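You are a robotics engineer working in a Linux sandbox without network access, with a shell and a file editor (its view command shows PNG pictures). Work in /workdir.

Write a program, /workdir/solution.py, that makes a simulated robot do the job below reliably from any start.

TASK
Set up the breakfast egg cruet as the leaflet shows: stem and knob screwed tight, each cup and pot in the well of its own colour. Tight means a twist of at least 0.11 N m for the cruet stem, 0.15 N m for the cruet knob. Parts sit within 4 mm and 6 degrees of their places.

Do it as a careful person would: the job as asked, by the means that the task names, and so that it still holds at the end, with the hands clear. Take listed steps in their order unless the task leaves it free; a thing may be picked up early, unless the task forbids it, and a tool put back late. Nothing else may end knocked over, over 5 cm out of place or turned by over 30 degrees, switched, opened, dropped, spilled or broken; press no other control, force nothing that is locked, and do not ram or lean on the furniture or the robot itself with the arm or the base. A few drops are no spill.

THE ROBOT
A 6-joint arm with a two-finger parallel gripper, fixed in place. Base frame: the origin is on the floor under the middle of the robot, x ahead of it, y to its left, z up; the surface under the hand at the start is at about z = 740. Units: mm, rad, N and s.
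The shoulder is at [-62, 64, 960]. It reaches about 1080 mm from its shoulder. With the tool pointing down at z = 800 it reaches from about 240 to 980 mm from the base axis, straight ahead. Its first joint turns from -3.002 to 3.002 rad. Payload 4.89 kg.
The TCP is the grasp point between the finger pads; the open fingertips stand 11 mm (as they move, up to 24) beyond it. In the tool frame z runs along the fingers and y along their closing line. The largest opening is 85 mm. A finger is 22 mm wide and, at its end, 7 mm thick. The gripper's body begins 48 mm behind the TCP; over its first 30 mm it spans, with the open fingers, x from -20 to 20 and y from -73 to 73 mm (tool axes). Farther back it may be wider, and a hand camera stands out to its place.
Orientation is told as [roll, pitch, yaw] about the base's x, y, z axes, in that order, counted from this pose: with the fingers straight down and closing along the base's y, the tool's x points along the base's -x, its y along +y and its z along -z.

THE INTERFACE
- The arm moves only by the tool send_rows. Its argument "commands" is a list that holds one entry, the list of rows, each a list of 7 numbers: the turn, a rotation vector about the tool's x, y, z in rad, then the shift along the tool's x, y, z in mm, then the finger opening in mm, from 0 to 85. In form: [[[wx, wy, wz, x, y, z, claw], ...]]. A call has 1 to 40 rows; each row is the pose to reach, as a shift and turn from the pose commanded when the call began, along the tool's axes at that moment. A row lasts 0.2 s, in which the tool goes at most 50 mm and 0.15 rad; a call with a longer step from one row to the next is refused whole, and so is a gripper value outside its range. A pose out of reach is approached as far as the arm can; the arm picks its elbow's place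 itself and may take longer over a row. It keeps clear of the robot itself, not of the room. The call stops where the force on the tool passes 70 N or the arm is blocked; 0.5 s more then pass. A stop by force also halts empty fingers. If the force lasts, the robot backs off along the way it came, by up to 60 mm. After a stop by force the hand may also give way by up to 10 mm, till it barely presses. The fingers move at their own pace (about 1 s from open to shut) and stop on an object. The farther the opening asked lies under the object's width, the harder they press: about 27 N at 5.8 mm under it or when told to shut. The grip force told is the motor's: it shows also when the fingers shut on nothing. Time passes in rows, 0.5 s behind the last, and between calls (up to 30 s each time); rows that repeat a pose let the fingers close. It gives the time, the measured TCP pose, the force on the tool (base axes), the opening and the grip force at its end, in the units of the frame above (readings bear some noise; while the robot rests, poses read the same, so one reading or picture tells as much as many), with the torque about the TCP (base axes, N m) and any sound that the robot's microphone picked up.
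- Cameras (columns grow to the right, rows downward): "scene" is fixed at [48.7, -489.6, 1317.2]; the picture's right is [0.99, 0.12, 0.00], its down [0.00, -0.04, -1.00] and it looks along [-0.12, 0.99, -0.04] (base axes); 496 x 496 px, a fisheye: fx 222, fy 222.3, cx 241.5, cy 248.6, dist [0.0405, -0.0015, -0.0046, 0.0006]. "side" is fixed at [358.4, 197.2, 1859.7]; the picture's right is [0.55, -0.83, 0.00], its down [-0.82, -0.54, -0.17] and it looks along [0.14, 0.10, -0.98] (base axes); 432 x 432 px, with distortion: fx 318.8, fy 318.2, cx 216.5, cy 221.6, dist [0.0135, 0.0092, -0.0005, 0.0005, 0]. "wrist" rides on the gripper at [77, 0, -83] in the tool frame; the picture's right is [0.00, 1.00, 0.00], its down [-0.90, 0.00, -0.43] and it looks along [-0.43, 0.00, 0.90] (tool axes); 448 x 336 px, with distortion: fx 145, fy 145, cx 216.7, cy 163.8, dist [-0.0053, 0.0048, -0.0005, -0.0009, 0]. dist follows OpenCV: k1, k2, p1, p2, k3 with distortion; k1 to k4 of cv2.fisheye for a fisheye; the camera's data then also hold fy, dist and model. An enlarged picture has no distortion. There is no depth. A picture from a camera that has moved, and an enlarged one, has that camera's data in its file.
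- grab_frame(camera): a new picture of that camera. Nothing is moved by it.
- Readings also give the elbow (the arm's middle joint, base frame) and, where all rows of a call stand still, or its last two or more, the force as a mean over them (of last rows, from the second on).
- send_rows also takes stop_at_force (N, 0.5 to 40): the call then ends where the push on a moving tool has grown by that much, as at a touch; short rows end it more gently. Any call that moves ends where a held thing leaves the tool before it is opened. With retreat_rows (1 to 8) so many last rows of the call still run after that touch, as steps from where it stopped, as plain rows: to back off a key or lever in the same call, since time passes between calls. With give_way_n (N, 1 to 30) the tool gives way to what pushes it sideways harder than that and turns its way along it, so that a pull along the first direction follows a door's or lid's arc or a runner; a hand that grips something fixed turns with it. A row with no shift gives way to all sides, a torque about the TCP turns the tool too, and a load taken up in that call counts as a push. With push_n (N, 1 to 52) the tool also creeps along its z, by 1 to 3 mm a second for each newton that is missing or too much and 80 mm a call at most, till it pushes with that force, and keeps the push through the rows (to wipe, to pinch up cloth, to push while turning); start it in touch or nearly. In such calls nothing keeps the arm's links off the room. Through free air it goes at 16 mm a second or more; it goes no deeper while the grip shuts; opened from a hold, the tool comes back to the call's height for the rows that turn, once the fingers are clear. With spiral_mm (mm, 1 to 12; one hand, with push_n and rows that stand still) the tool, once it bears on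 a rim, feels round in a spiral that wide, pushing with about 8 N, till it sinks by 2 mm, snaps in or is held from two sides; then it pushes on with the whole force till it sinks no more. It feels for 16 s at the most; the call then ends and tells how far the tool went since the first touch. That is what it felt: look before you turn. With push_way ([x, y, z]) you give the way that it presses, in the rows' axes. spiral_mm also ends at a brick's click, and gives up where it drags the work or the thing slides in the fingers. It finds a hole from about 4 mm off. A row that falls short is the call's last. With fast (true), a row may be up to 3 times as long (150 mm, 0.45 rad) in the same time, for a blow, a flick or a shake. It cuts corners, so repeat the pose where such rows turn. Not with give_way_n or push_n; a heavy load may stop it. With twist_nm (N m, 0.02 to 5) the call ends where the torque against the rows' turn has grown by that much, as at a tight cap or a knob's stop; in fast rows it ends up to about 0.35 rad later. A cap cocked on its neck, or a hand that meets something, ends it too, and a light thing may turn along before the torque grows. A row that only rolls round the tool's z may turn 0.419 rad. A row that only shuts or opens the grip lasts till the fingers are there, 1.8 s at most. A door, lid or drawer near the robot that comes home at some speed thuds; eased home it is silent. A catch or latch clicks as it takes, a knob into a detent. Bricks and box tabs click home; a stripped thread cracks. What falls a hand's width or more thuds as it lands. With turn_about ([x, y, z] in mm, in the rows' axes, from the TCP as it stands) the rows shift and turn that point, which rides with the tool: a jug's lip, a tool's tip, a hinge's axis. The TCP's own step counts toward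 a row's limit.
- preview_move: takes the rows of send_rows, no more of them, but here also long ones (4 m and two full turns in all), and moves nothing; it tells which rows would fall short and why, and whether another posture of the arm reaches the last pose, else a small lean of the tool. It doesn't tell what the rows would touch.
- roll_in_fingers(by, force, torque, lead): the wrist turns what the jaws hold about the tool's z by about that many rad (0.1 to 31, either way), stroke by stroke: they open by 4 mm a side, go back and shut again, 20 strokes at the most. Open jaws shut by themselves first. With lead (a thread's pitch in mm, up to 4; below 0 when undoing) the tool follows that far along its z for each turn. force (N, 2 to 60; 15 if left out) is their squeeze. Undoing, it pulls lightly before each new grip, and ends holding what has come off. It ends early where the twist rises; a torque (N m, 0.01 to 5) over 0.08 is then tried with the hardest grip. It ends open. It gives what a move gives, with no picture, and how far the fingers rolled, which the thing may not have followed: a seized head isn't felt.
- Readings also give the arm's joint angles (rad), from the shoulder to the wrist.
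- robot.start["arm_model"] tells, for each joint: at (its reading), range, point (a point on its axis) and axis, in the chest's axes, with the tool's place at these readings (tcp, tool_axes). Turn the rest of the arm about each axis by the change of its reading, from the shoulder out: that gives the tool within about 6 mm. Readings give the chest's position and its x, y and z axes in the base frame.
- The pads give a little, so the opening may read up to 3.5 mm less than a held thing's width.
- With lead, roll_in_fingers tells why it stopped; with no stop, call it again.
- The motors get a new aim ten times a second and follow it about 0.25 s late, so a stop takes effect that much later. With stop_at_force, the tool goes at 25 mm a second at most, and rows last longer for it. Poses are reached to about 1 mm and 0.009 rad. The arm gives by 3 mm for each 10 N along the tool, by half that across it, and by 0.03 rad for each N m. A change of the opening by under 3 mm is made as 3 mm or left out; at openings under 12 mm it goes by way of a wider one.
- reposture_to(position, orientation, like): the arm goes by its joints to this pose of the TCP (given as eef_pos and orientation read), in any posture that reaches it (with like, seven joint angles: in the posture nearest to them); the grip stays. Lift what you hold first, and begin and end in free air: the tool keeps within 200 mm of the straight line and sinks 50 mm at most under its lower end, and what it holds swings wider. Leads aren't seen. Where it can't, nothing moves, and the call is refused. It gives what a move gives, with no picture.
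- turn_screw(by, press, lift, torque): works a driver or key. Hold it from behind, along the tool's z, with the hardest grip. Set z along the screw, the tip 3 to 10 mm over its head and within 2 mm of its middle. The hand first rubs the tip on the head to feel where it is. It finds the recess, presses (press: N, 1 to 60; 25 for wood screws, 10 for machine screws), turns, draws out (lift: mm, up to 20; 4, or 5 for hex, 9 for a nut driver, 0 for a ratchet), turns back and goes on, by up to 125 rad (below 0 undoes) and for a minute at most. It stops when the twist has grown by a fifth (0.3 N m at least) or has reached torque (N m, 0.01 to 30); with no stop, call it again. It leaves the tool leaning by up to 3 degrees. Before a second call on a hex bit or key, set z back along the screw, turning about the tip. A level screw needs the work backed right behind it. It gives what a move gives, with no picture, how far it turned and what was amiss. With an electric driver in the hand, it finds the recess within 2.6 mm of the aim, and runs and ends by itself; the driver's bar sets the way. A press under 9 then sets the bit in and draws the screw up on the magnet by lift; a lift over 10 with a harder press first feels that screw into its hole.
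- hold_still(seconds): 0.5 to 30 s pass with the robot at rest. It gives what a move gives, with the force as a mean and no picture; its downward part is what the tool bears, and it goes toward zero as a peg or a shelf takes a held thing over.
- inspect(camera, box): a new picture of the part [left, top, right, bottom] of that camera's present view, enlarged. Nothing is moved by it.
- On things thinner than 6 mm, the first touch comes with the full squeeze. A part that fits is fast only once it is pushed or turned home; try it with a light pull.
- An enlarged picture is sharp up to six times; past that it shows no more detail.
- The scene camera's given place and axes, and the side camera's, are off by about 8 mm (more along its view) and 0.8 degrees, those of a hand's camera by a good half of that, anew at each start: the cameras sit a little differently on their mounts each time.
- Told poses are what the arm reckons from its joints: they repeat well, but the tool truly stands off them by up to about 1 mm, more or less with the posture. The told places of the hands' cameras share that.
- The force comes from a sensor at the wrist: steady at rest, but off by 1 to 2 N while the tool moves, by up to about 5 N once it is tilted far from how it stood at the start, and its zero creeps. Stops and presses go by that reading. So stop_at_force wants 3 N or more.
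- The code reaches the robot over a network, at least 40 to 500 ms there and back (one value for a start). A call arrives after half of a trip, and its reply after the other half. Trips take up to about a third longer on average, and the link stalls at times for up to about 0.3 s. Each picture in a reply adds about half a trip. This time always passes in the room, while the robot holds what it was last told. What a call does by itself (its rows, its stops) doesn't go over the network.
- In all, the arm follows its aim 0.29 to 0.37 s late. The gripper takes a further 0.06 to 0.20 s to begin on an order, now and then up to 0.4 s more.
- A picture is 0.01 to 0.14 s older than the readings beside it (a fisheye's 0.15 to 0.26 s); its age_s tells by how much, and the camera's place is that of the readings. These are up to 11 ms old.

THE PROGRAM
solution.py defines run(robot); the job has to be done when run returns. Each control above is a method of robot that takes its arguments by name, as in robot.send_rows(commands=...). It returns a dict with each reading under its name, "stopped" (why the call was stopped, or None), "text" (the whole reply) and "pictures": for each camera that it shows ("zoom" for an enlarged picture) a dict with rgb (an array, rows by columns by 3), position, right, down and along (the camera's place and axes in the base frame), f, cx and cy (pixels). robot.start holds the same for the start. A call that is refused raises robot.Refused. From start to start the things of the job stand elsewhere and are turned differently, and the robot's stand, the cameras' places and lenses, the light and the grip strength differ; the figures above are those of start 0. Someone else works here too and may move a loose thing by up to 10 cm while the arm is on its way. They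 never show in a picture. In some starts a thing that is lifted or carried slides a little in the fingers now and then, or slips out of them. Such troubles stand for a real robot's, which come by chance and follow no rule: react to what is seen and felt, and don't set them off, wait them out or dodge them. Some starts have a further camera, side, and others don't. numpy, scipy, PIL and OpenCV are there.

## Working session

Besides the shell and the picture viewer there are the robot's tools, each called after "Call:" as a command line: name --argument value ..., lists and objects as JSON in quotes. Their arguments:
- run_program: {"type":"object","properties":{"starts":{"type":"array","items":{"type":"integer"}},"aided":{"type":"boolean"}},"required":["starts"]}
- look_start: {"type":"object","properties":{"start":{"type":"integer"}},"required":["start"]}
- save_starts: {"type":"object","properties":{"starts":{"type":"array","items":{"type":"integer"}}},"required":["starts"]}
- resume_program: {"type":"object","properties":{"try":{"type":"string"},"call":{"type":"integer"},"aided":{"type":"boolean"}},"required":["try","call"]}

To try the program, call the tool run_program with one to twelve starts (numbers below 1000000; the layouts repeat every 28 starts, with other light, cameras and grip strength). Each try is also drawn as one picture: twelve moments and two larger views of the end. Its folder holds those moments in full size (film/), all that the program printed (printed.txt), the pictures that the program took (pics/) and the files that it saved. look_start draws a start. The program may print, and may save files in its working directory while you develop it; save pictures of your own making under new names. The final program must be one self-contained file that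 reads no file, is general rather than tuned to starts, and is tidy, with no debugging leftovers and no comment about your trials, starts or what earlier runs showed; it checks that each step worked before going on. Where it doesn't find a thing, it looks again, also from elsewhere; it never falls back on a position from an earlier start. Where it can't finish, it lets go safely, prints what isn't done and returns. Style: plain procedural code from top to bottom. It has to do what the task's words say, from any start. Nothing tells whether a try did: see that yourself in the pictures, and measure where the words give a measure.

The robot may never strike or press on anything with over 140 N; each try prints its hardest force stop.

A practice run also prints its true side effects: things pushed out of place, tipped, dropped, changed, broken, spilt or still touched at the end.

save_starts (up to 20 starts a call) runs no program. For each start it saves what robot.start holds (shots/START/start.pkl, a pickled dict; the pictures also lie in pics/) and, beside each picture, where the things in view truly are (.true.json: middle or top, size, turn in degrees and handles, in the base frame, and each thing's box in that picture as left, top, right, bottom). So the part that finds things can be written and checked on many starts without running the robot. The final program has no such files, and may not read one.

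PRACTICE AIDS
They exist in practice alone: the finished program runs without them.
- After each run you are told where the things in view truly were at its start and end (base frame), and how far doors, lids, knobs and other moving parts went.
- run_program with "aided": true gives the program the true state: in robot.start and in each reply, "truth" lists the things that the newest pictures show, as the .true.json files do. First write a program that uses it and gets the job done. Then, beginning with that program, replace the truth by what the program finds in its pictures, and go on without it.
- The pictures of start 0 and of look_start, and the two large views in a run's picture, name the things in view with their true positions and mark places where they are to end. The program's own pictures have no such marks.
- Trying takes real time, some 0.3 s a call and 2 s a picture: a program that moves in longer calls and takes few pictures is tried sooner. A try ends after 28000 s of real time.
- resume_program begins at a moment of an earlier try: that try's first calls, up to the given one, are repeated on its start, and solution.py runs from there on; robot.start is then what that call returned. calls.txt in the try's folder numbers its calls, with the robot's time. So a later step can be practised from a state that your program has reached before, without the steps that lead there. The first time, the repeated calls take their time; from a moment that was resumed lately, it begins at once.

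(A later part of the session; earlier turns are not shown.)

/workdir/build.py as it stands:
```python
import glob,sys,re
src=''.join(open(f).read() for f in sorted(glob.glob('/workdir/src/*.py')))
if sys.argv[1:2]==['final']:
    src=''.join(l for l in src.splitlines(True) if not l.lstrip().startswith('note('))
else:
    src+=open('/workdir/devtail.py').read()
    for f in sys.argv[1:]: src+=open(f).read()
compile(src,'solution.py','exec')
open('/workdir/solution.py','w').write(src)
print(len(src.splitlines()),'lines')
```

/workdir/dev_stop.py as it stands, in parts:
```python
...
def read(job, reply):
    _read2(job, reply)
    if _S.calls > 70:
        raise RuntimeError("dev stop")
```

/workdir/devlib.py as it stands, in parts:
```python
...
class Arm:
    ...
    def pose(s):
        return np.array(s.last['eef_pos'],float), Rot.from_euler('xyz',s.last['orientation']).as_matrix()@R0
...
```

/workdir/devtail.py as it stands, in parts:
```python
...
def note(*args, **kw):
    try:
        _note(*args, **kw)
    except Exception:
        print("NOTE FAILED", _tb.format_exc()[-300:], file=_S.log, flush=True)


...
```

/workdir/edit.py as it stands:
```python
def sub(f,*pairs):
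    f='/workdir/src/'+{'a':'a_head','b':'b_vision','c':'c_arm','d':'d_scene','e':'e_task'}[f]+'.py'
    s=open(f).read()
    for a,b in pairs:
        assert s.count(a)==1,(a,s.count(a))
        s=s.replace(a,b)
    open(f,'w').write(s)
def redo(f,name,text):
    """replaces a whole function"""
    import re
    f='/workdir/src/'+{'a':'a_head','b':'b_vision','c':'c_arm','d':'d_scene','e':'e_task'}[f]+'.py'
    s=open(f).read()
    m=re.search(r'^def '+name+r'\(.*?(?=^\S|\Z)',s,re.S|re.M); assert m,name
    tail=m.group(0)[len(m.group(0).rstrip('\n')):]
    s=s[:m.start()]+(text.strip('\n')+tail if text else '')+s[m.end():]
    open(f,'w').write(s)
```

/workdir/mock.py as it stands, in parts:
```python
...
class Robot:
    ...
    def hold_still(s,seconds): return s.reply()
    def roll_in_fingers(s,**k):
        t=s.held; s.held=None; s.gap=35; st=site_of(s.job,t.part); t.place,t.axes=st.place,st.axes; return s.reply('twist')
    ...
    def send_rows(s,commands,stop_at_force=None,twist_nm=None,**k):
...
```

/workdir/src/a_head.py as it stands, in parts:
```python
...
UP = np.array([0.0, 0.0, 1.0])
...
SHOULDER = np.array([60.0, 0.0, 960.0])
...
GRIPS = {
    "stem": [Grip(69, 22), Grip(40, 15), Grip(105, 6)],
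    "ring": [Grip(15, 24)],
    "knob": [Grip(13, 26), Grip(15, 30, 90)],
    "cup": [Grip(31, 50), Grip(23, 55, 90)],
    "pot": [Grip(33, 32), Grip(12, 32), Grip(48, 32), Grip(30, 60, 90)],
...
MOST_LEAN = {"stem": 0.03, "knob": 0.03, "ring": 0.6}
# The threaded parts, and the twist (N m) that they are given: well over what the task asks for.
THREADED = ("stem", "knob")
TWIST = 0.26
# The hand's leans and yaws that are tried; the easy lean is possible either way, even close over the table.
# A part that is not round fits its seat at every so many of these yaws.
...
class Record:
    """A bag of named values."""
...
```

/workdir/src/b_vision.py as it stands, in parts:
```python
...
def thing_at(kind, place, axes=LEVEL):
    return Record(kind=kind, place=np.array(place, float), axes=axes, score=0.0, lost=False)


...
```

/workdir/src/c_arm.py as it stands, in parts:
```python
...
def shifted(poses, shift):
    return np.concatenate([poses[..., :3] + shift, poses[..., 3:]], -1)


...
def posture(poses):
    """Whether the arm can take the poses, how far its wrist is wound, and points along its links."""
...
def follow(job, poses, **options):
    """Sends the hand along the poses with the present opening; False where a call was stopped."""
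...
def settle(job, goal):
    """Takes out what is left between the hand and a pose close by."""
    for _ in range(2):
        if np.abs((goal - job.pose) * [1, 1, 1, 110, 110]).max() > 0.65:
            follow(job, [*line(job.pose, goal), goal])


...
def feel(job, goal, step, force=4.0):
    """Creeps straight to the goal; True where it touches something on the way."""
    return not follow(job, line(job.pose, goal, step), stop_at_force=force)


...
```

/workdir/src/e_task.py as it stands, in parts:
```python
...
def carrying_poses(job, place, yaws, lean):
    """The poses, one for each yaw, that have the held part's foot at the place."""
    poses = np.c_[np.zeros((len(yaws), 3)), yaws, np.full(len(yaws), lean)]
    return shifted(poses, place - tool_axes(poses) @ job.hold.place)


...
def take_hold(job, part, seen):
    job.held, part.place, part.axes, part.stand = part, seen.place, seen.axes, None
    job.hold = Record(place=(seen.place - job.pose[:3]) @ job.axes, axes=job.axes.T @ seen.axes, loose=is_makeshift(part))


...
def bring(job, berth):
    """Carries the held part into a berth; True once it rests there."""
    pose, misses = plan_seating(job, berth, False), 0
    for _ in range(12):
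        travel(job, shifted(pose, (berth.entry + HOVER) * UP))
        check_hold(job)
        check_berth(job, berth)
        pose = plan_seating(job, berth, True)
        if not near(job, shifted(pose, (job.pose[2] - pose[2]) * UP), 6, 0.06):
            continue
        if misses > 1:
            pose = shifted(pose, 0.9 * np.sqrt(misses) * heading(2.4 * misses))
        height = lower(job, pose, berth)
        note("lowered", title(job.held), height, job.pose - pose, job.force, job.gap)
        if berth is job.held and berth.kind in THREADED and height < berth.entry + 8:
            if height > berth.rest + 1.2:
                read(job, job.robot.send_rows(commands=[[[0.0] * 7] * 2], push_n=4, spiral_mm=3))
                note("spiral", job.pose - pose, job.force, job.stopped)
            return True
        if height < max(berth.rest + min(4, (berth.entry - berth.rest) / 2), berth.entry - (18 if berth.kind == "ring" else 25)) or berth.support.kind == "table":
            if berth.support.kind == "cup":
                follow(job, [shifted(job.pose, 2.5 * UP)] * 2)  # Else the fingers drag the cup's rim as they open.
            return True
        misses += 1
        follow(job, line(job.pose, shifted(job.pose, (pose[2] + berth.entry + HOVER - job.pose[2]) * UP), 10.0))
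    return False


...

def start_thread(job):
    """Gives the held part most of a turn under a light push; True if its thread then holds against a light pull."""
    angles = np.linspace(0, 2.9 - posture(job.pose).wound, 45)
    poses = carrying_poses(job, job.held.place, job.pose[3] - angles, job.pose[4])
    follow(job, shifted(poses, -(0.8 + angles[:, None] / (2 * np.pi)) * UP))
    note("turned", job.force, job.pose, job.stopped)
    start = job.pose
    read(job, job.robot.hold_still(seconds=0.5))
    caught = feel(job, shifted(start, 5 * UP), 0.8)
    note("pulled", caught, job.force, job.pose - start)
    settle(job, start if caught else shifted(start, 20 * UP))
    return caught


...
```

View /workdir/v/a.png

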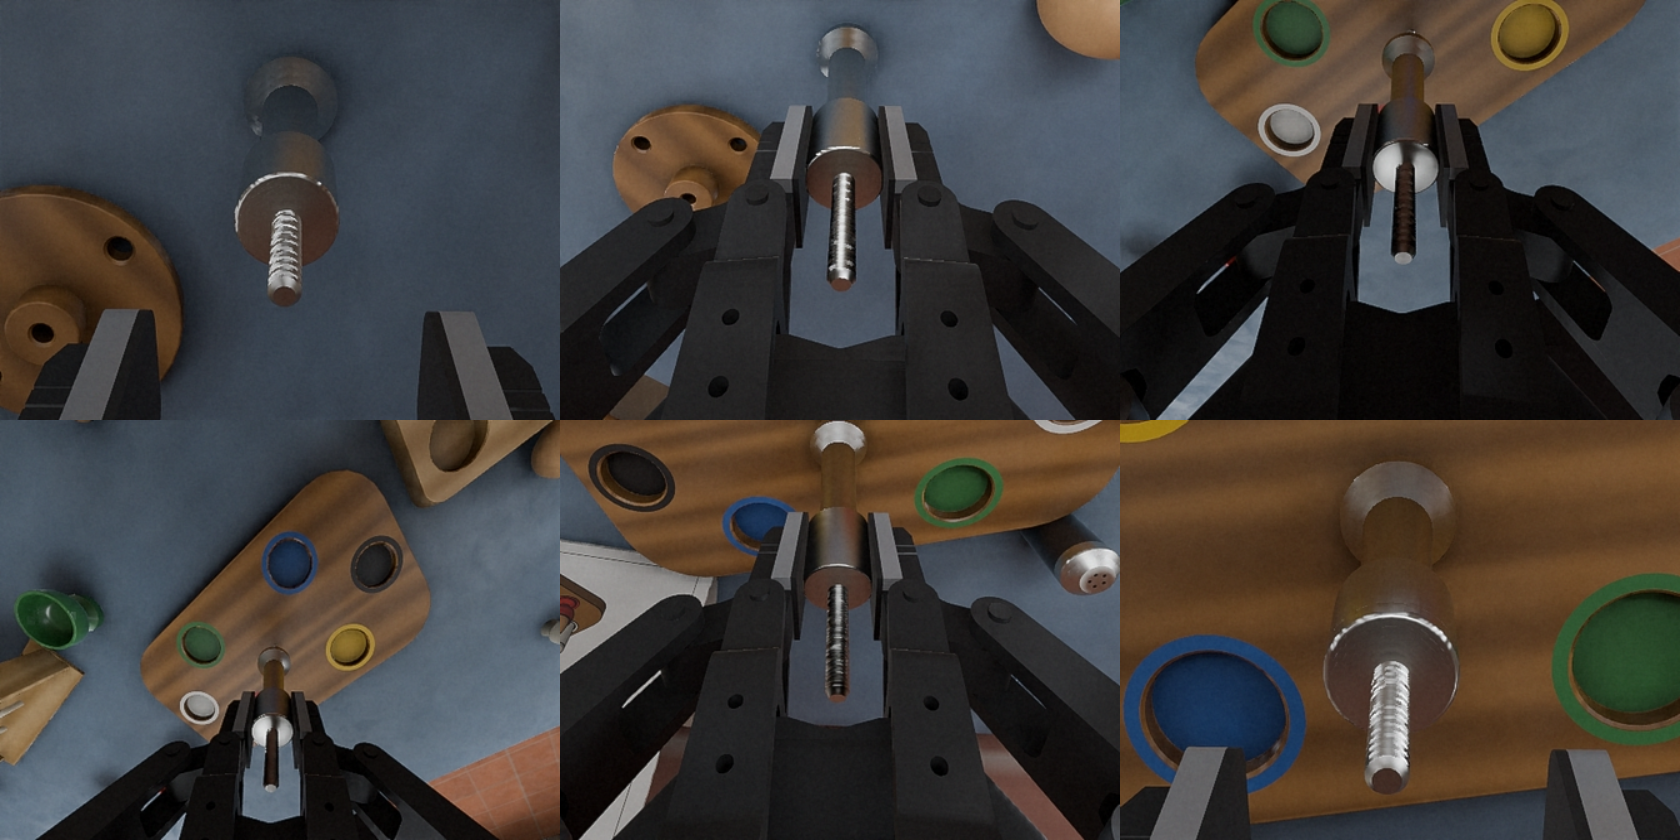

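```bash
cd /workdir && cat > solution.py <<'EOF'
import numpy as np
def show(tag, r):
    print(tag, np.round(r["eef_pos"], 1), np.round(r["orientation"], 3), "F", r["wrist_force"], r.get("mean force"), "gap", r["finger_gap"], r["stopped"])
def run(robot):
    show("start", robot.start)
    show("still", robot.hold_still(seconds=0.5))
    show("pull", robot.send_rows(commands=[[[0, 0, 0, 0, 0, -5 * k / 8, 0] for k in range(1, 9)]], stop_at_force=4.0))
    show("still", robot.hold_still(seconds=0.5))
    for _ in range(3):
        show("up", robot.send_rows(commands=[[[0, 0, 0, 0, 0, -1, 0], [0, 0, 0, 0, 0, -2, 0]]]))
        show("still", robot.hold_still(seconds=0.5))
EOF
```

```text
(no output)
```

Call:
resume_program --try "025_start127" --call 63

```text
start 127: the program ran to its end; ended at 194 s after 9 calls; force stops 0; side effects: ec stem is still touched; picture: runs/027_start127/film.png
truly, at the start (base frame, mm): cruet base middle [518.0, 309.0, 755.0], turned -42.0 degrees; spoon ring middle [954.0, 105.0, 750.0], turned 45.0 degrees; red egg cup middle [333.0, 411.0, 763.0], turned -89.0 degrees; boiled egg middle [685.0, 474.0, 768.0], turned 174.0 degrees; egg spoon middle [323.0, 665.0, 812.0], turned -39.0 degrees; yellow egg cup middle [247.0, 517.0, 763.0], turned -68.0 degrees; boiled egg middle [701.0, 118.0, 768.0], turned -147.0 degrees; egg spoon middle [365.0, 631.0, 812.0], turned -39.0 degrees; green egg cup middle [522.0, 510.0, 763.0], turned 12.0 degrees; boiled egg middle [780.0, 347.0, 768.0], turned -75.0 degrees; egg spoon middle [407.0, 598.0, 812.0], turned -39.0 degrees; blue egg cup middle [242.0, 718.0, 763.0], turned 111.0 degrees; boiled egg middle [851.0, 280.0, 768.0], turned 74.0 degrees; egg spoon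 middle [449.0, 564.0, 812.0], turned -39.0 degrees; salt pot middle [110.0, 584.0, 770.0], turned -143.0 degrees; pepper pot middle [412.0, 788.0, 770.0], turned -18.0 degrees
truly, at the end (base frame, mm): cruet base middle [512.0, 306.0, 766.0], turned -146.0 degrees; spoon ring middle [954.0, 105.0, 750.0], turned 45.0 degrees; red egg cup middle [333.0, 411.0, 763.0], turned -89.0 degrees; boiled egg middle [685.0, 474.0, 768.0], turned 174.0 degrees; egg spoon middle [323.0, 665.0, 812.0], turned -39.0 degrees; yellow egg cup middle [247.0, 517.0, 763.0], turned -68.0 degrees; boiled egg middle [701.0, 118.0, 768.0], turned -147.0 degrees; egg spoon middle [365.0, 631.0, 812.0], turned -39.0 degrees; green egg cup middle [522.0, 510.0, 763.0], turned 12.0 degrees; boiled egg middle [780.0, 347.0, 768.0], turned -75.0 degrees; egg spoon middle [407.0, 598.0, 812.0], turned -39.0 degrees; blue egg cup middle [242.0, 718.0, 763.0], turned 111.0 degrees; boiled egg middle [851.0, 280.0, 768.0], turned 74.0 degrees; egg spoon middle [449.0, 564.0, 812.0], turned -39.0 degrees; salt pot middle [110.0, 584.0, 770.0], turned -143.0 degrees; pepper pot middle [412.0, 788.0, 770.0], turned -18.0 degrees
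start [511.  305.8 849.7] [ 2.000e-03  3.000e-03 -2.554e+00] F [-0.1, 0.0, -6.6] None gap 21.9 None
still [511.1 305.7 849.7] [ 2.000e-03  3.000e-03 -2.552e+00] F [0.1, 0.1, -6.8] [0.17, -0.03, -6.72] gap 21.9 None
pull [511.3 306.  854.4] [ 2.000e-03  3.000e-03 -2.552e+00] F [-0.1, 0.2, -7.1] None gap 21.9 None
still [511.3 306.  854.3] [ 2.000e-03  3.000e-03 -2.552e+00] F [0.0, 0.1, -7.3] [0.01, 0.13, -7.24] gap 21.9 None
up [511.3 305.9 856.5] [ 2.000e-03  3.000e-03 -2.552e+00] F [0.3, -0.1, -7.5] None gap 21.9 None
still [511.3 305.9 856.5] [ 2.000e-03  3.000e-03 -2.552e+00] F [0.3, 0.0, -7.5] [0.22, 0.07, -7.57] gap 21.9 None
up [511.2 306.  858.6] [ 2.000e-03  3.000e-03 -2.552e+00] F [-0.1, 0.3, -7.3] None gap 21.9 None
still [511.3 306.  858.6] [ 2.000e-03  3.000e-03 -2.552e+00] F [0.1, 0.1, -7.5] [0.1, 0.0, -7.5] gap 21.9 None
up [511.3 306.1 860.5] [ 2.000e-03  3.000e-03 -2.552e+00] F [0.5, 0.5, -7.5] None gap 21.9 None
still [511.3 306.1 860.6] [ 2.000e-03  3.000e-03 -2.552e+00] F [0.5, 0.3, -7.8] [0.35, 0.28, -7.65] gap 21.9 None
```

```bash
cd /workdir && cp final_025.py solution.py
```

```text
(no output)
```

```bash
cd /workdir && grep -l "push_n" src_0*/e_task.py dev_*.py; grep -h "push_n" src_014/*.py src_018/*.py dev_*.py | cut -c1-170; for r in runs/01[5-9]_* runs/02[0-4]_*; do grep -h " lowered stem\| lowered knob\| spiral \| turned " $r/log.txt 2>/dev/null | sed 's/  */ /g' | cut -c1-200 | grep -B1 -A1 " spiral " | sed "s|^|${r#runs/} |"; done | head -70; echo; grep -h " lowered stem" runs/02*/log.txt | awk '$5>1{printf "%s ", $5}'; echo; grep -h " lowered knob" runs/02*/log.txt | awk '$5>2{printf "%s ", $5}'; echo;  grep -h " turned " runs/02*/log.txt | sed 's/\[/ /g; s/\]/ /g' | awk '{printf "%s ", $6}'
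```

```text
src_023/e_task.py
src_024/e_task.py
dev_exp.py
    r = job.robot.send_rows(commands=[[[0.0] * 7] * 2], push_n=4, spiral_mm=4)
023_start102 c59 t135 lowered stem 11.94 [ 0.19 2.38 11.94 -0. 0. ] [-0.7 -0.3 0.3] 21.40 
023_start102 c61 t141 spiral [-0.11 0.38 3.84 -0. 0.01] [0.4 0.7 0.6] stopped in row 2: it sank and bears again, or is held from two sides; the commanded pose is now the measured one 
023_start102 c65 t153 turned [-3.8 -7. 6.1] [516.5 457.4 849.4 -2.32 0.02] None 
023_start103 c125 t397 lowered knob 11.12 [ 1.9 0.33 11.12 0. -0. ] [-0.2 0. 0.3] 25.90 
023_start103 c127 t404 spiral [-0.8 0.43 6.12 0. -0. ] [-0.2 -0.3 0.5] stopped in row 2: it sank and bears again, or is held from two sides; the commanded pose is now the measured one 
023_start103 c131 t417 turned [ 0.2 -0.4 3.1] [626.1 282.5 905.8 -2.65 -0. ] None 
023_start108 c185 t549 lowered knob 9.57 [ 0.08 -0.22 9.57 -0. 0. ] [-0.2 0.1 0.2] 25.50 
023_start108 c187 t557 spiral [-1.12 0.38 6.37 0. 0. ] [-0.3 -1.3 0.6] stopped in row 2: it sank and bears again, or is held from two sides; the commanded pose is now the measured one 
023_start108 c191 t570 turned [ 0.7 -0.6 3.8] [580.9 280.2 904.7 -2.64 0. ] None 
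023_start109 c59 t148 lowered stem 9.85 [ 1.1 -0.91 9.85 0. 0. ] [-0.9 0.6 -1. ] 22.10 
023_start109 c61 t154 spiral [-1.5 -0.41 4.25 -0. -0. ] [-3.6 1.3 1.6] stopped in row 2: it sank and bears again, or is held from two sides; the commanded pose is now the measured one 
023_start109 c65 t167 turned [-3.8 0.9 3.5] [523. 281.6 849.1 -2.6 -0. ] None 
023_start109 c115 t372 lowered knob 11.11 [ 2.17 -0.26 11.11 0. 0. ] [-0.2 0.3 0.5] 25.50 
023_start109 c117 t380 spiral [ 0.07 -0.36 6.21 0. 0.01] [-0.5 0.4 0. ] stopped in row 2: it sank and bears again, or is held from two sides; the commanded pose is now the measured one 
023_start109 c121 t394 turned [0. 0.1 2.5] [523.4 281.4 905.2 -2.61 0.01] None 
023_start110 c57 t134 lowered stem 9.94 [-0.64 0.32 9.94 0. -0. ] [ 0. -1.4 0.2] 22.00 
023_start110 c59 t139 spiral [-1.04 0.42 3.94 0. 0. ] [-0.6 -0.8 -0.2] stopped in row 2: it sank and bears again, or is held from two sides; the commanded pose is now the measured one 
023_start110 c63 t152 turned [ 1.2 -3. 1.8] [465.2 216.6 849. -2.71 0. ] None 
023_start110 c137 t418 lowered knob 11.37 [ 1.17 1.56 11.37 -0. -0. ] [-0.1 -0.6 0.4] 25.60 
023_start110 c139 t426 spiral [ 0.87 1.16 6.17 -0. -0. ] [0.3 0. 0.1] stopped in row 2: it sank and bears again, or is held from two sides; the commanded pose is now the measured one 
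023_start110 c143 t439 turned [ 0.5 -0.8 3.4] [466.5 217.7 905.4 -2.7 -0. ] None 
023_start111 c58 t128 lowered stem 11.05 [ 0.06 -1.1 11.05 -0. 0. ] [ 1.4 -1.2 -0.7] 21.40 
023_start111 c60 t132 spiral [-0.34 -0.4 4.15 -0. 0. ] [ 1.3 -0.7 -0.3] stopped in row 2: it sank and bears again, or is held from two sides; the commanded pose is now the measured one 
023_start111 c64 t144 turned [ 0.9 -0.3 3.6] [511.4 325.4 849.3 -2.52 0.01] None 
023_start111 c112 t324 lowered knob 11.14 [ 0.86 2.23 11.14 0. 0. ] [ 0.2 -1.2 1. ] 25.40 
023_start111 c114 t330 spiral [-0.44 -0.97 6.04 0. 0.01] [ 0.5 -1.5 1.5] stopped in row 2: it sank and bears again, or is held from two sides; the commanded pose is now the measured one 
023_start111 c118 t342 turned [ 2.8 -6.7 5.9] [511.3 324.9 905.4 -2.52 0.01] None 
023_start84 c57 t130 lowered stem 10.67 [ 0.07 1.65 10.67 -0. -0. ] [-0.2 -1.4 0.1] 21.40 
023_start84 c59 t135 spiral [ 0.57 0.25 4.07 0. -0. ] [0.3 0.3 0.3] stopped in row 2: it sank and bears again, or is held from two sides; the commanded pose is now the measured one 
023_start84 c63 t148 turned [ 0. -0.3 3.1] [450.6 327. 849.1 -2.47 -0.01] None 
023_start84 c110 t334 lowered knob 10.38 [ 1.56 1.8 10.38 0. 0. ] [ 0.3 -0.1 0.2] 26.10 
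023_start84 c112 t342 spiral [-0.24 1. 5.88 -0. 0. ] [ 0.3 -1.5 0.6] stopped in row 2: it sank and bears again, or is held from two sides; the commanded pose is now the measured one 
023_start84 c116 t354 turned [0.1 0. 3.5] [450.3 327.4 905.3 -2.47 0. ] None 
023_start88 c60 t136 lowered stem 9.81 [-0.9 -0.62 9.81 -0. 0. ] [ 0.2 0.5 -0.7] 21.70 
023_start88 c62 t156 spiral [ 0.4 -1.62 4.21 0.01 0.01] [-3.7 1.8 2.5] None 
023_start88 c65 t168 turned [ 0.6 0. -0.3] [504.7 274.8 847.9 -2.61 -0. ] None 
023_start88 c114 t357 lowered knob 12.93 [ 2.17 0.53 12.93 -0. 0.01] [0.1 0.5 0. ] 25.10 
023_start88 c116 t365 spiral [ 1.77 -0.27 8.63 0. 0.01] [-1.4 0.8 -0.1] stopped in row 2: it sank and bears again, or is held from two sides; the commanded pose is now the measured one 
023_start88 c120 t377 turned [0. 0.2 2.1] [504. 275.5 908.2 -2.61 0.01] None 
023_start94 c76 t164 lowered stem 9.50 [-0.1 0.13 9.5 0. -0. ] [ 0.2 -0.2 -1. ] 21.70 
023_start94 c78 t183 spiral [-4.6 0.03 3.7 -0.02 -0.01] [4.3 5.1 2.7] None 
023_start94 c81 t194 turned [-1.9 -0.3 7.8] [693.7 367. 849.1 -2.56 -0. ] None 
023_start96 c60 t154 lowered stem 10.01 [ 2.27 0.58 10.01 -0. 0. ] [0.3 0. 0.1] 22.00 
023_start96 c62 t160 spiral [ 1.37 1.38 1.71 -0. -0. ] [ 0.5 -0.1 0.4] stopped in row 2: it sank and bears again, or is held from two sides; the commanded pose is now the measured one 
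023_start96 c66 t174 turned [0.3 0. 2.7] [566.2 314. 849.2 -2.57 0. ] None 
023_start96 c122 t400 lowered knob 10.45 [ 0.18 1.16 10.45 -0. -0. ] [ 0.4 0.1 -0.5] 25.60 
023_start96 c124 t409 spiral [-0.72 -0.24 5.95 -0. 0. ] [-0.1 0.6 -0.1] stopped in row 2: it sank and bears again, or is held from two sides; the commanded pose is now the measured one 
023_start96 c128 t422 turned [1.1 0.8 2.3] [565.7 314.5 905.2 -2.57 0. ] None 
023_start97 c56 t127 lowered stem 10.04 [-0.93 -0.8 10.04 0. -0. ] [ 1.6 0.3 -1.4] 21.60 
023_start97 c58 t132 spiral [-0.83 -0.4 4.24 0. -0.01] [-0.1 -0.5 0.2] stopped in row 2: it sank and bears again, or is held from two sides; the commanded pose is now the measured one 
023_start97 c62 t145 turned [-0.5 -1. 2.9] [498.9 -47.5 849.1 -3.32 -0.01] None 
023_start97 c109 t327 lowered knob 9.62 [ 0.47 -0.88 9.62 0. 0. ] [-0.4 0.2 -0.1] 24.80 
023_start97 c111 t335 spiral [-0.43 -0.58 6.12 0. 0. ] [ 0.4 0.2 -0.3] stopped in row 2: it sank and bears again, or is held from two sides; the commanded pose is now the measured one 
023_start97 c115 t347 turned [-0.2 0.7 2.7] [498.6 -47.8 904.9 -3.32 0. ] None 
023_start99 c139 t411 lowered knob 10.94 [ 2.13 -0.11 10.94 -0. 0. ] [ 0.1 -0.4 0.3] 25.20 
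023_start99 c141 t418 spiral [ 0.43 -0.31 6.14 0. 0. ] [-1.2 -1.3 -0.1] stopped in row 2: it sank and bears again, or is held from two sides; the commanded pose is now the measured one 
023_start99 c145 t431 turned [3.2 0.2 4.7] [517.5 310.1 904.9 -2.54 0. ] None 
024_start112 c141 t443 lowered knob 10.35 [ 0.54 -0.04 10.35 -0. 0. ] [-0.5 0.2 0.1] 26.10 
024_start112 c142 t449 spiral [-0.56 -1.04 6.25 -0. -0. ] [-0.4 -0.3 0.7] stopped in row 2: it sank and bears again, or is held from two sides; the commanded pose is now the measured one 
024_start112 c145 t461 turned [ 0.2 -0.3 3.2] [449.4 326.9 904.8 -2.47 0. ] None 
024_start113 c190 t710 lowered stem 9.80 [-0.02 -0.03 9.8 -0. -0. ] [ 0.4 -1.3 -1.1] 21.60 
024_start113 c191 t717 spiral [-0.52 0.07 3.7 0. -0. ] [-0.5 -1.2 0.5] stopped in row 2: it sank and bears again, or is held from two sides; the commanded pose is now the measured one 
024_start113 c194 t729 turned [ 1.1 -3.7 5.3] [536. 265.2 849. -2.64 -0. ] None 
024_start113 c273 t1032 lowered knob 10.35 [ 0.39 0.17 10.35 -0. 0. ] [ 0.6 -1.3 0.7] 25.20 
024_start113 c274 t1040 spiral [ 0.09 -1.43 6.25 -0.01 0.01] [0.6 0. 1.7] stopped in row 2: it sank and bears again, or is held from two sides; the commanded pose is now the measured one 
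024_start113 c277 t1052 turned [ 0.8 -0.5 3.8] [535.8 266. 904.8 -2.64 0. ] None 
024_start115 c205 t648 lowered knob 9.71 [-0.06 -0.01 9.71 -0. -0. ] [-0.1 -1.2 -0.2] 25.70 
024_start115 c206 t653 spiral [-0.56 -0.31 6.41 -0. -0. ] [-0.7 -1.1 1.2] stopped in row 2: it sank and bears again, or is held from two sides; the commanded pose is now the measured one 
024_start115 c209 t665 turned [ 0.1 -2.2 3.8] [488.1 215.5 905.9 -2.72 0. ] None 
024_start116 c86 t238 lowered stem 5.64 [ 0.61 0.71 5.64 -0. -0.01] [ 0.2 -0.1 0.7] 21.10 

3.81 4.03 9.20 9.50 8.00 9.70 1.80 4.04 3.88 4.65 4.23 2.74 3.83 4.99 4.02 11.94 3.81 1.79 9.85 9.94 11.05 10.67 9.81 9.50 10.01 10.04 4.22 3.92 9.80 3.82 4.30 5.64 3.98 3.91 9.85 3.81 4.32 4.11 
8.81 8.61 8.42 10.43 8.73 9.00 9.60 9.20 10.20 9.24 9.94 9.93 6.35 7.06 5.72 7.17 26.43 5.65 11.43 7.53 6.88 8.60 8.90 9.20 10.20 5.20 6.51 6.68 6.16 11.12 9.57 11.11 11.37 11.14 10.38 12.93 10.45 9.62 10.94 10.35 10.35 6.28 9.71 6.39 6.46 9.44 9.74 
5.8 4.4 5.6 6.3 6.7 4.6 6.3 5.4 5.2 5.5 5.7 5.2 5.3 5.1 5.3 6.5 3.5 5.8 6.8 6.3 5. 6.1 2.8 2.8 3.1 6.7 3.8 3.5 2.5 1.8 3.4 3.6 5.9 3.1 3.5 -0.3 2.1 7.8 2.7 2.3 2.9 2.7 2.4 4.7 3.2 3.2 5.3 3.8 0.1 3.5 0.7 3.8 3.2 3.3 3.2 4. 3.4 3.3 3.7 -0.5 3.2 2.7 -0.5 
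```

```bash
cd /workdir && cp -r src src_025 && cat > /tmp/x.py <<'EOF'
from edit import *
sub('e',
('''        if berth is job.held and berth.kind in THREADED and height < berth.entry + 8:
            if height > berth.rest + 1.2:
                read(job, job.robot.send_rows(commands=[[[0.0] * 7] * 2], push_n=4, spiral_mm=3))
                note("spiral", job.pose - pose, job.force, job.stopped)
            return True
        if height < max(berth.rest + min(4, (berth.entry - berth.rest) / 2), berth.entry - (18 if berth.kind == "ring" else 25)) or berth.support.kind == "table":
''','''        halfway = (berth.entry + berth.rest) / 2
        if berth is job.held and berth.kind in THREADED and height < berth.entry + 8:
            for feeling in ({}, {"spiral_mm": 3}):
                if job.pose[2] - pose[2] > halfway:
                    read(job, job.robot.send_rows(commands=[[[0.0] * 7] * 8], push_n=PUSH, **feeling))
                    note("spiral", feeling, job.pose - pose, job.force, job.stopped)
            return True
        down = max(min(berth.rest + 4, halfway), berth.entry - (18 if berth.kind == "ring" else 25))
        if height < down or berth.support.kind == "table":
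'''))
redo('e','start_thread','''
def load_on(job):
    """The downward force on the hand at rest."""
    reply = job.robot.hold_still(seconds=0.5)
    read(job, reply)
    return -reply["wrist_force"][2]


def start_thread(job):
    """Gives the held part most of a turn under a light push; True if its thread then holds against a light pull."""
    angles = np.linspace(0, (2.9 - posture(job.pose).wound) / 2, 21)[1:]
    for _ in range(2):
        follow(job, carrying_poses(job, job.held.place, job.pose[3] - angles, job.pose[4]), push_n=PUSH)
        note("turned", job.force, job.pose, job.stopped)
    start, pushed = job.pose, max(0.0, -load_on(job))
    caught = feel(job, shifted(start, 7 * UP), 0.8, pushed + 3.0) or load_on(job) > BASE_WEIGHT / 2
    note("pulled", caught, pushed, job.force, job.pose - start, job.stopped)
    if caught:
        follow(job, [start] * 5, push_n=PUSH / 2)
        note("back", job.force, job.pose - start)
    else:
        settle(job, shifted(start, 20 * UP))
    return caught
''')
sub('a',('''# The threaded parts, and the twist (N m) that they are given: well over what the task asks for.
THREADED = ("stem", "knob")
TWIST = 0.26
''','''# The threaded parts, the push that starts them, and the twist (N m) that they get: well over what the task asks for.
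THREADED = ("stem", "knob")
PUSH = 5.0
TWIST = 0.26
BASE_WEIGHT = 7.0
'''))
EOF
python3 -c "import sys; sys.path.insert(0,'/workdir'); exec(open('/tmp/x.py').read())"
cat > dev_thread.py <<'EOF'


def _run(robot):
    job = Record(robot=robot, parts=[], things=[], wells={}, held=None, handled=False, opening=0.0,
                 aim=thing_at("aim", SHOULDER), correction=np.zeros(6))
    read(job, robot.start)
    note("start", job.pose, job.force)
    part = Record(kind="stem", colour="steel", grip=GRIPS["stem"][0])
    take_hold(job, part, thing_at("stem", job.pose[:3] - 88 * UP))
    start_thread(job)
    note("still", load_on(job), job.pose)
    read(job, job.robot.roll_in_fingers(by=3, force=15, torque=0.06, lead=1.0))
    note("rolled", job.pose, job.force, job.stopped)
EOF
python3 build.py dev_thread.py
```

```text
1879 lines
```

Call:
resume_program --try "025_start127" --call 60 --aided true

```text
start 127: the program ran to its end; ended at 214 s after 8 calls; force stops 0; side effects: none; picture: runs/028_start127/film.png
truly, at the start (base frame, mm): cruet base middle [518.0, 309.0, 755.0], turned -42.0 degrees; spoon ring middle [954.0, 105.0, 750.0], turned 45.0 degrees; red egg cup middle [333.0, 411.0, 763.0], turned -89.0 degrees; boiled egg middle [685.0, 474.0, 768.0], turned 174.0 degrees; egg spoon middle [323.0, 665.0, 812.0], turned -39.0 degrees; yellow egg cup middle [247.0, 517.0, 763.0], turned -68.0 degrees; boiled egg middle [701.0, 118.0, 768.0], turned -147.0 degrees; egg spoon middle [365.0, 631.0, 812.0], turned -39.0 degrees; green egg cup middle [522.0, 510.0, 763.0], turned 12.0 degrees; boiled egg middle [780.0, 347.0, 768.0], turned -75.0 degrees; egg spoon middle [407.0, 598.0, 812.0], turned -39.0 degrees; blue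 egg cup middle [242.0, 718.0, 763.0], turned 111.0 degrees; boiled egg middle [851.0, 280.0, 768.0], turned 74.0 degrees; egg spoon middle [449.0, 564.0, 812.0], turned -39.0 degrees; salt pot middle [110.0, 584.0, 770.0], turned -143.0 degrees; pepper pot middle [412.0, 788.0, 770.0], turned -18.0 degrees
truly, at the end (base frame, mm): cruet base middle [512.0, 306.0, 755.0], turned -43.0 degrees; spoon ring middle [954.0, 105.0, 750.0], turned 45.0 degrees; red egg cup middle [333.0, 411.0, 763.0], turned -89.0 degrees; boiled egg middle [685.0, 474.0, 768.0], turned 174.0 degrees; egg spoon middle [323.0, 665.0, 812.0], turned -39.0 degrees; yellow egg cup middle [247.0, 517.0, 763.0], turned -68.0 degrees; boiled egg middle [701.0, 118.0, 768.0], turned -147.0 degrees; egg spoon middle [365.0, 631.0, 812.0], turned -39.0 degrees; green egg cup middle [522.0, 510.0, 763.0], turned 12.0 degrees; boiled egg middle [780.0, 347.0, 768.0], turned -75.0 degrees; egg spoon middle [407.0, 598.0, 812.0], turned -39.0 degrees; blue egg cup middle [242.0, 718.0, 763.0], turned 111.0 degrees; boiled egg middle [851.0, 280.0, 768.0], turned 74.0 degrees; egg spoon middle [449.0, 564.0, 812.0], turned -39.0 degrees; salt pot middle [110.0, 584.0, 770.0], turned -143.0 degrees; pepper pot middle [412.0, 788.0, 770.0], turned -18.0 degrees
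```

```bash
cd /workdir && cp final_025.py solution.py; cat runs/028_start127/log.txt | cut -c1-220; cut -c1-90 runs/028_start127/truths.txt
```

```text
c0 t0 start [510.5  305.6  852.3    3.28  -0.01] [ 0.6  1.  -1.9] 
c1 t173 turned [1.7 1.6 4.4] [511.9  306.   849.7    0.36  -0.  ] None 
c2 t178 turned [-1.7 -4.6  5.5] [511.2  305.8  849.1   -2.55   0.  ] None 
c5 t184 pulled True 5.30 [ 0.   0.1 -7.2] [-0.1  1.5  3.2  0.  -0. ] None 
c6 t186 back [-1.2 -0.2  2. ] [-0.3  0.3 -0.1  0.  -0. ] 
c7 t188 still -1.80 [510.9  306.1  849.    -2.55   0.  ] 
c8 t214 rolled [511.3  306.4  848.8   -0.32  -0.01] [ 0.   0.5 -1.2] None 
c8 t214 end; real seconds 631.14 cpu 0.88 
1 [('cruet base', [512.0, 305.0, 755.0], 0, -43.0), ('spoon ring', [954.0, 105.0, 750.0], 
2 [('cruet base', [512.0, 305.0, 755.0], 0, -43.0), ('spoon ring', [954.0, 105.0, 750.0], 
3 [('cruet base', [512.0, 305.0, 755.0], 0, -43.0), ('spoon ring', [954.0, 105.0, 750.0], 
4 [('cruet base', [512.0, 307.0, 758.0], 0, -43.0), ('spoon ring', [954.0, 105.0, 750.0], 
5 [('cruet base', [512.0, 307.0, 758.0], 0, -43.0), ('spoon ring', [954.0, 105.0, 750.0], 
6 [('cruet base', [512.0, 306.0, 755.0], 0, -43.0), ('spoon ring', [954.0, 105.0, 750.0], 
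7 [('cruet base', [512.0, 306.0, 755.0], 0, -43.0), ('spoon ring', [954.0, 105.0, 750.0], 
8 [('cruet base', [512.0, 306.0, 755.0], 0, -43.0), ('spoon ring', [954.0, 105.0, 750.0], 
```

```bash
cd /workdir; ls; cmp solution.py final_025.py && echo same; wc -l src/*.py solution.py
```

```text
__pycache__
bench.py
build.py
c0.npy
calib_dev.py
dev_drop.py
dev_exp.py
dev_inject.py
dev_off.py
dev_preview.py
dev_stop.py
dev_survey.py
dev_thread.py
dev_twist.py
devlib.py
devtail.py
dv.py
edit.py
eggs.py
ev.py
final_025.py
lg.sh
mkbench.py
mock.py
mock2.py
pics
rect.py
runs
score.py
sheet.py
shots
slides.py
solution.py
src
src_014
src_018
src_020
src_022
src_023
src_024
src_025
start0
t1.py
t10.py
t11.py
t12.py
t13.py
t14.py
t15.py
t16.py
t17.py
t18.py
t19.py
t2.py
t20.py
t21.py
t22.py
t23.py
t24.py
t25.py
t26.py
t27.py
t3.py
t30.py
t31.py
t32.py
t33.py
t34.py
t35.py
t36.py
t4.py
t5.py
t6.py
t7.py
t8.py
t9.py
truth.py
v
vw.py
vw2.py
same
   109 src/a_head.py
   310 src/b_vision.py
   290 src/c_arm.py
   298 src/d_scene.py
   771 src/e_task.py
  1732 solution.py
  3510 total
```

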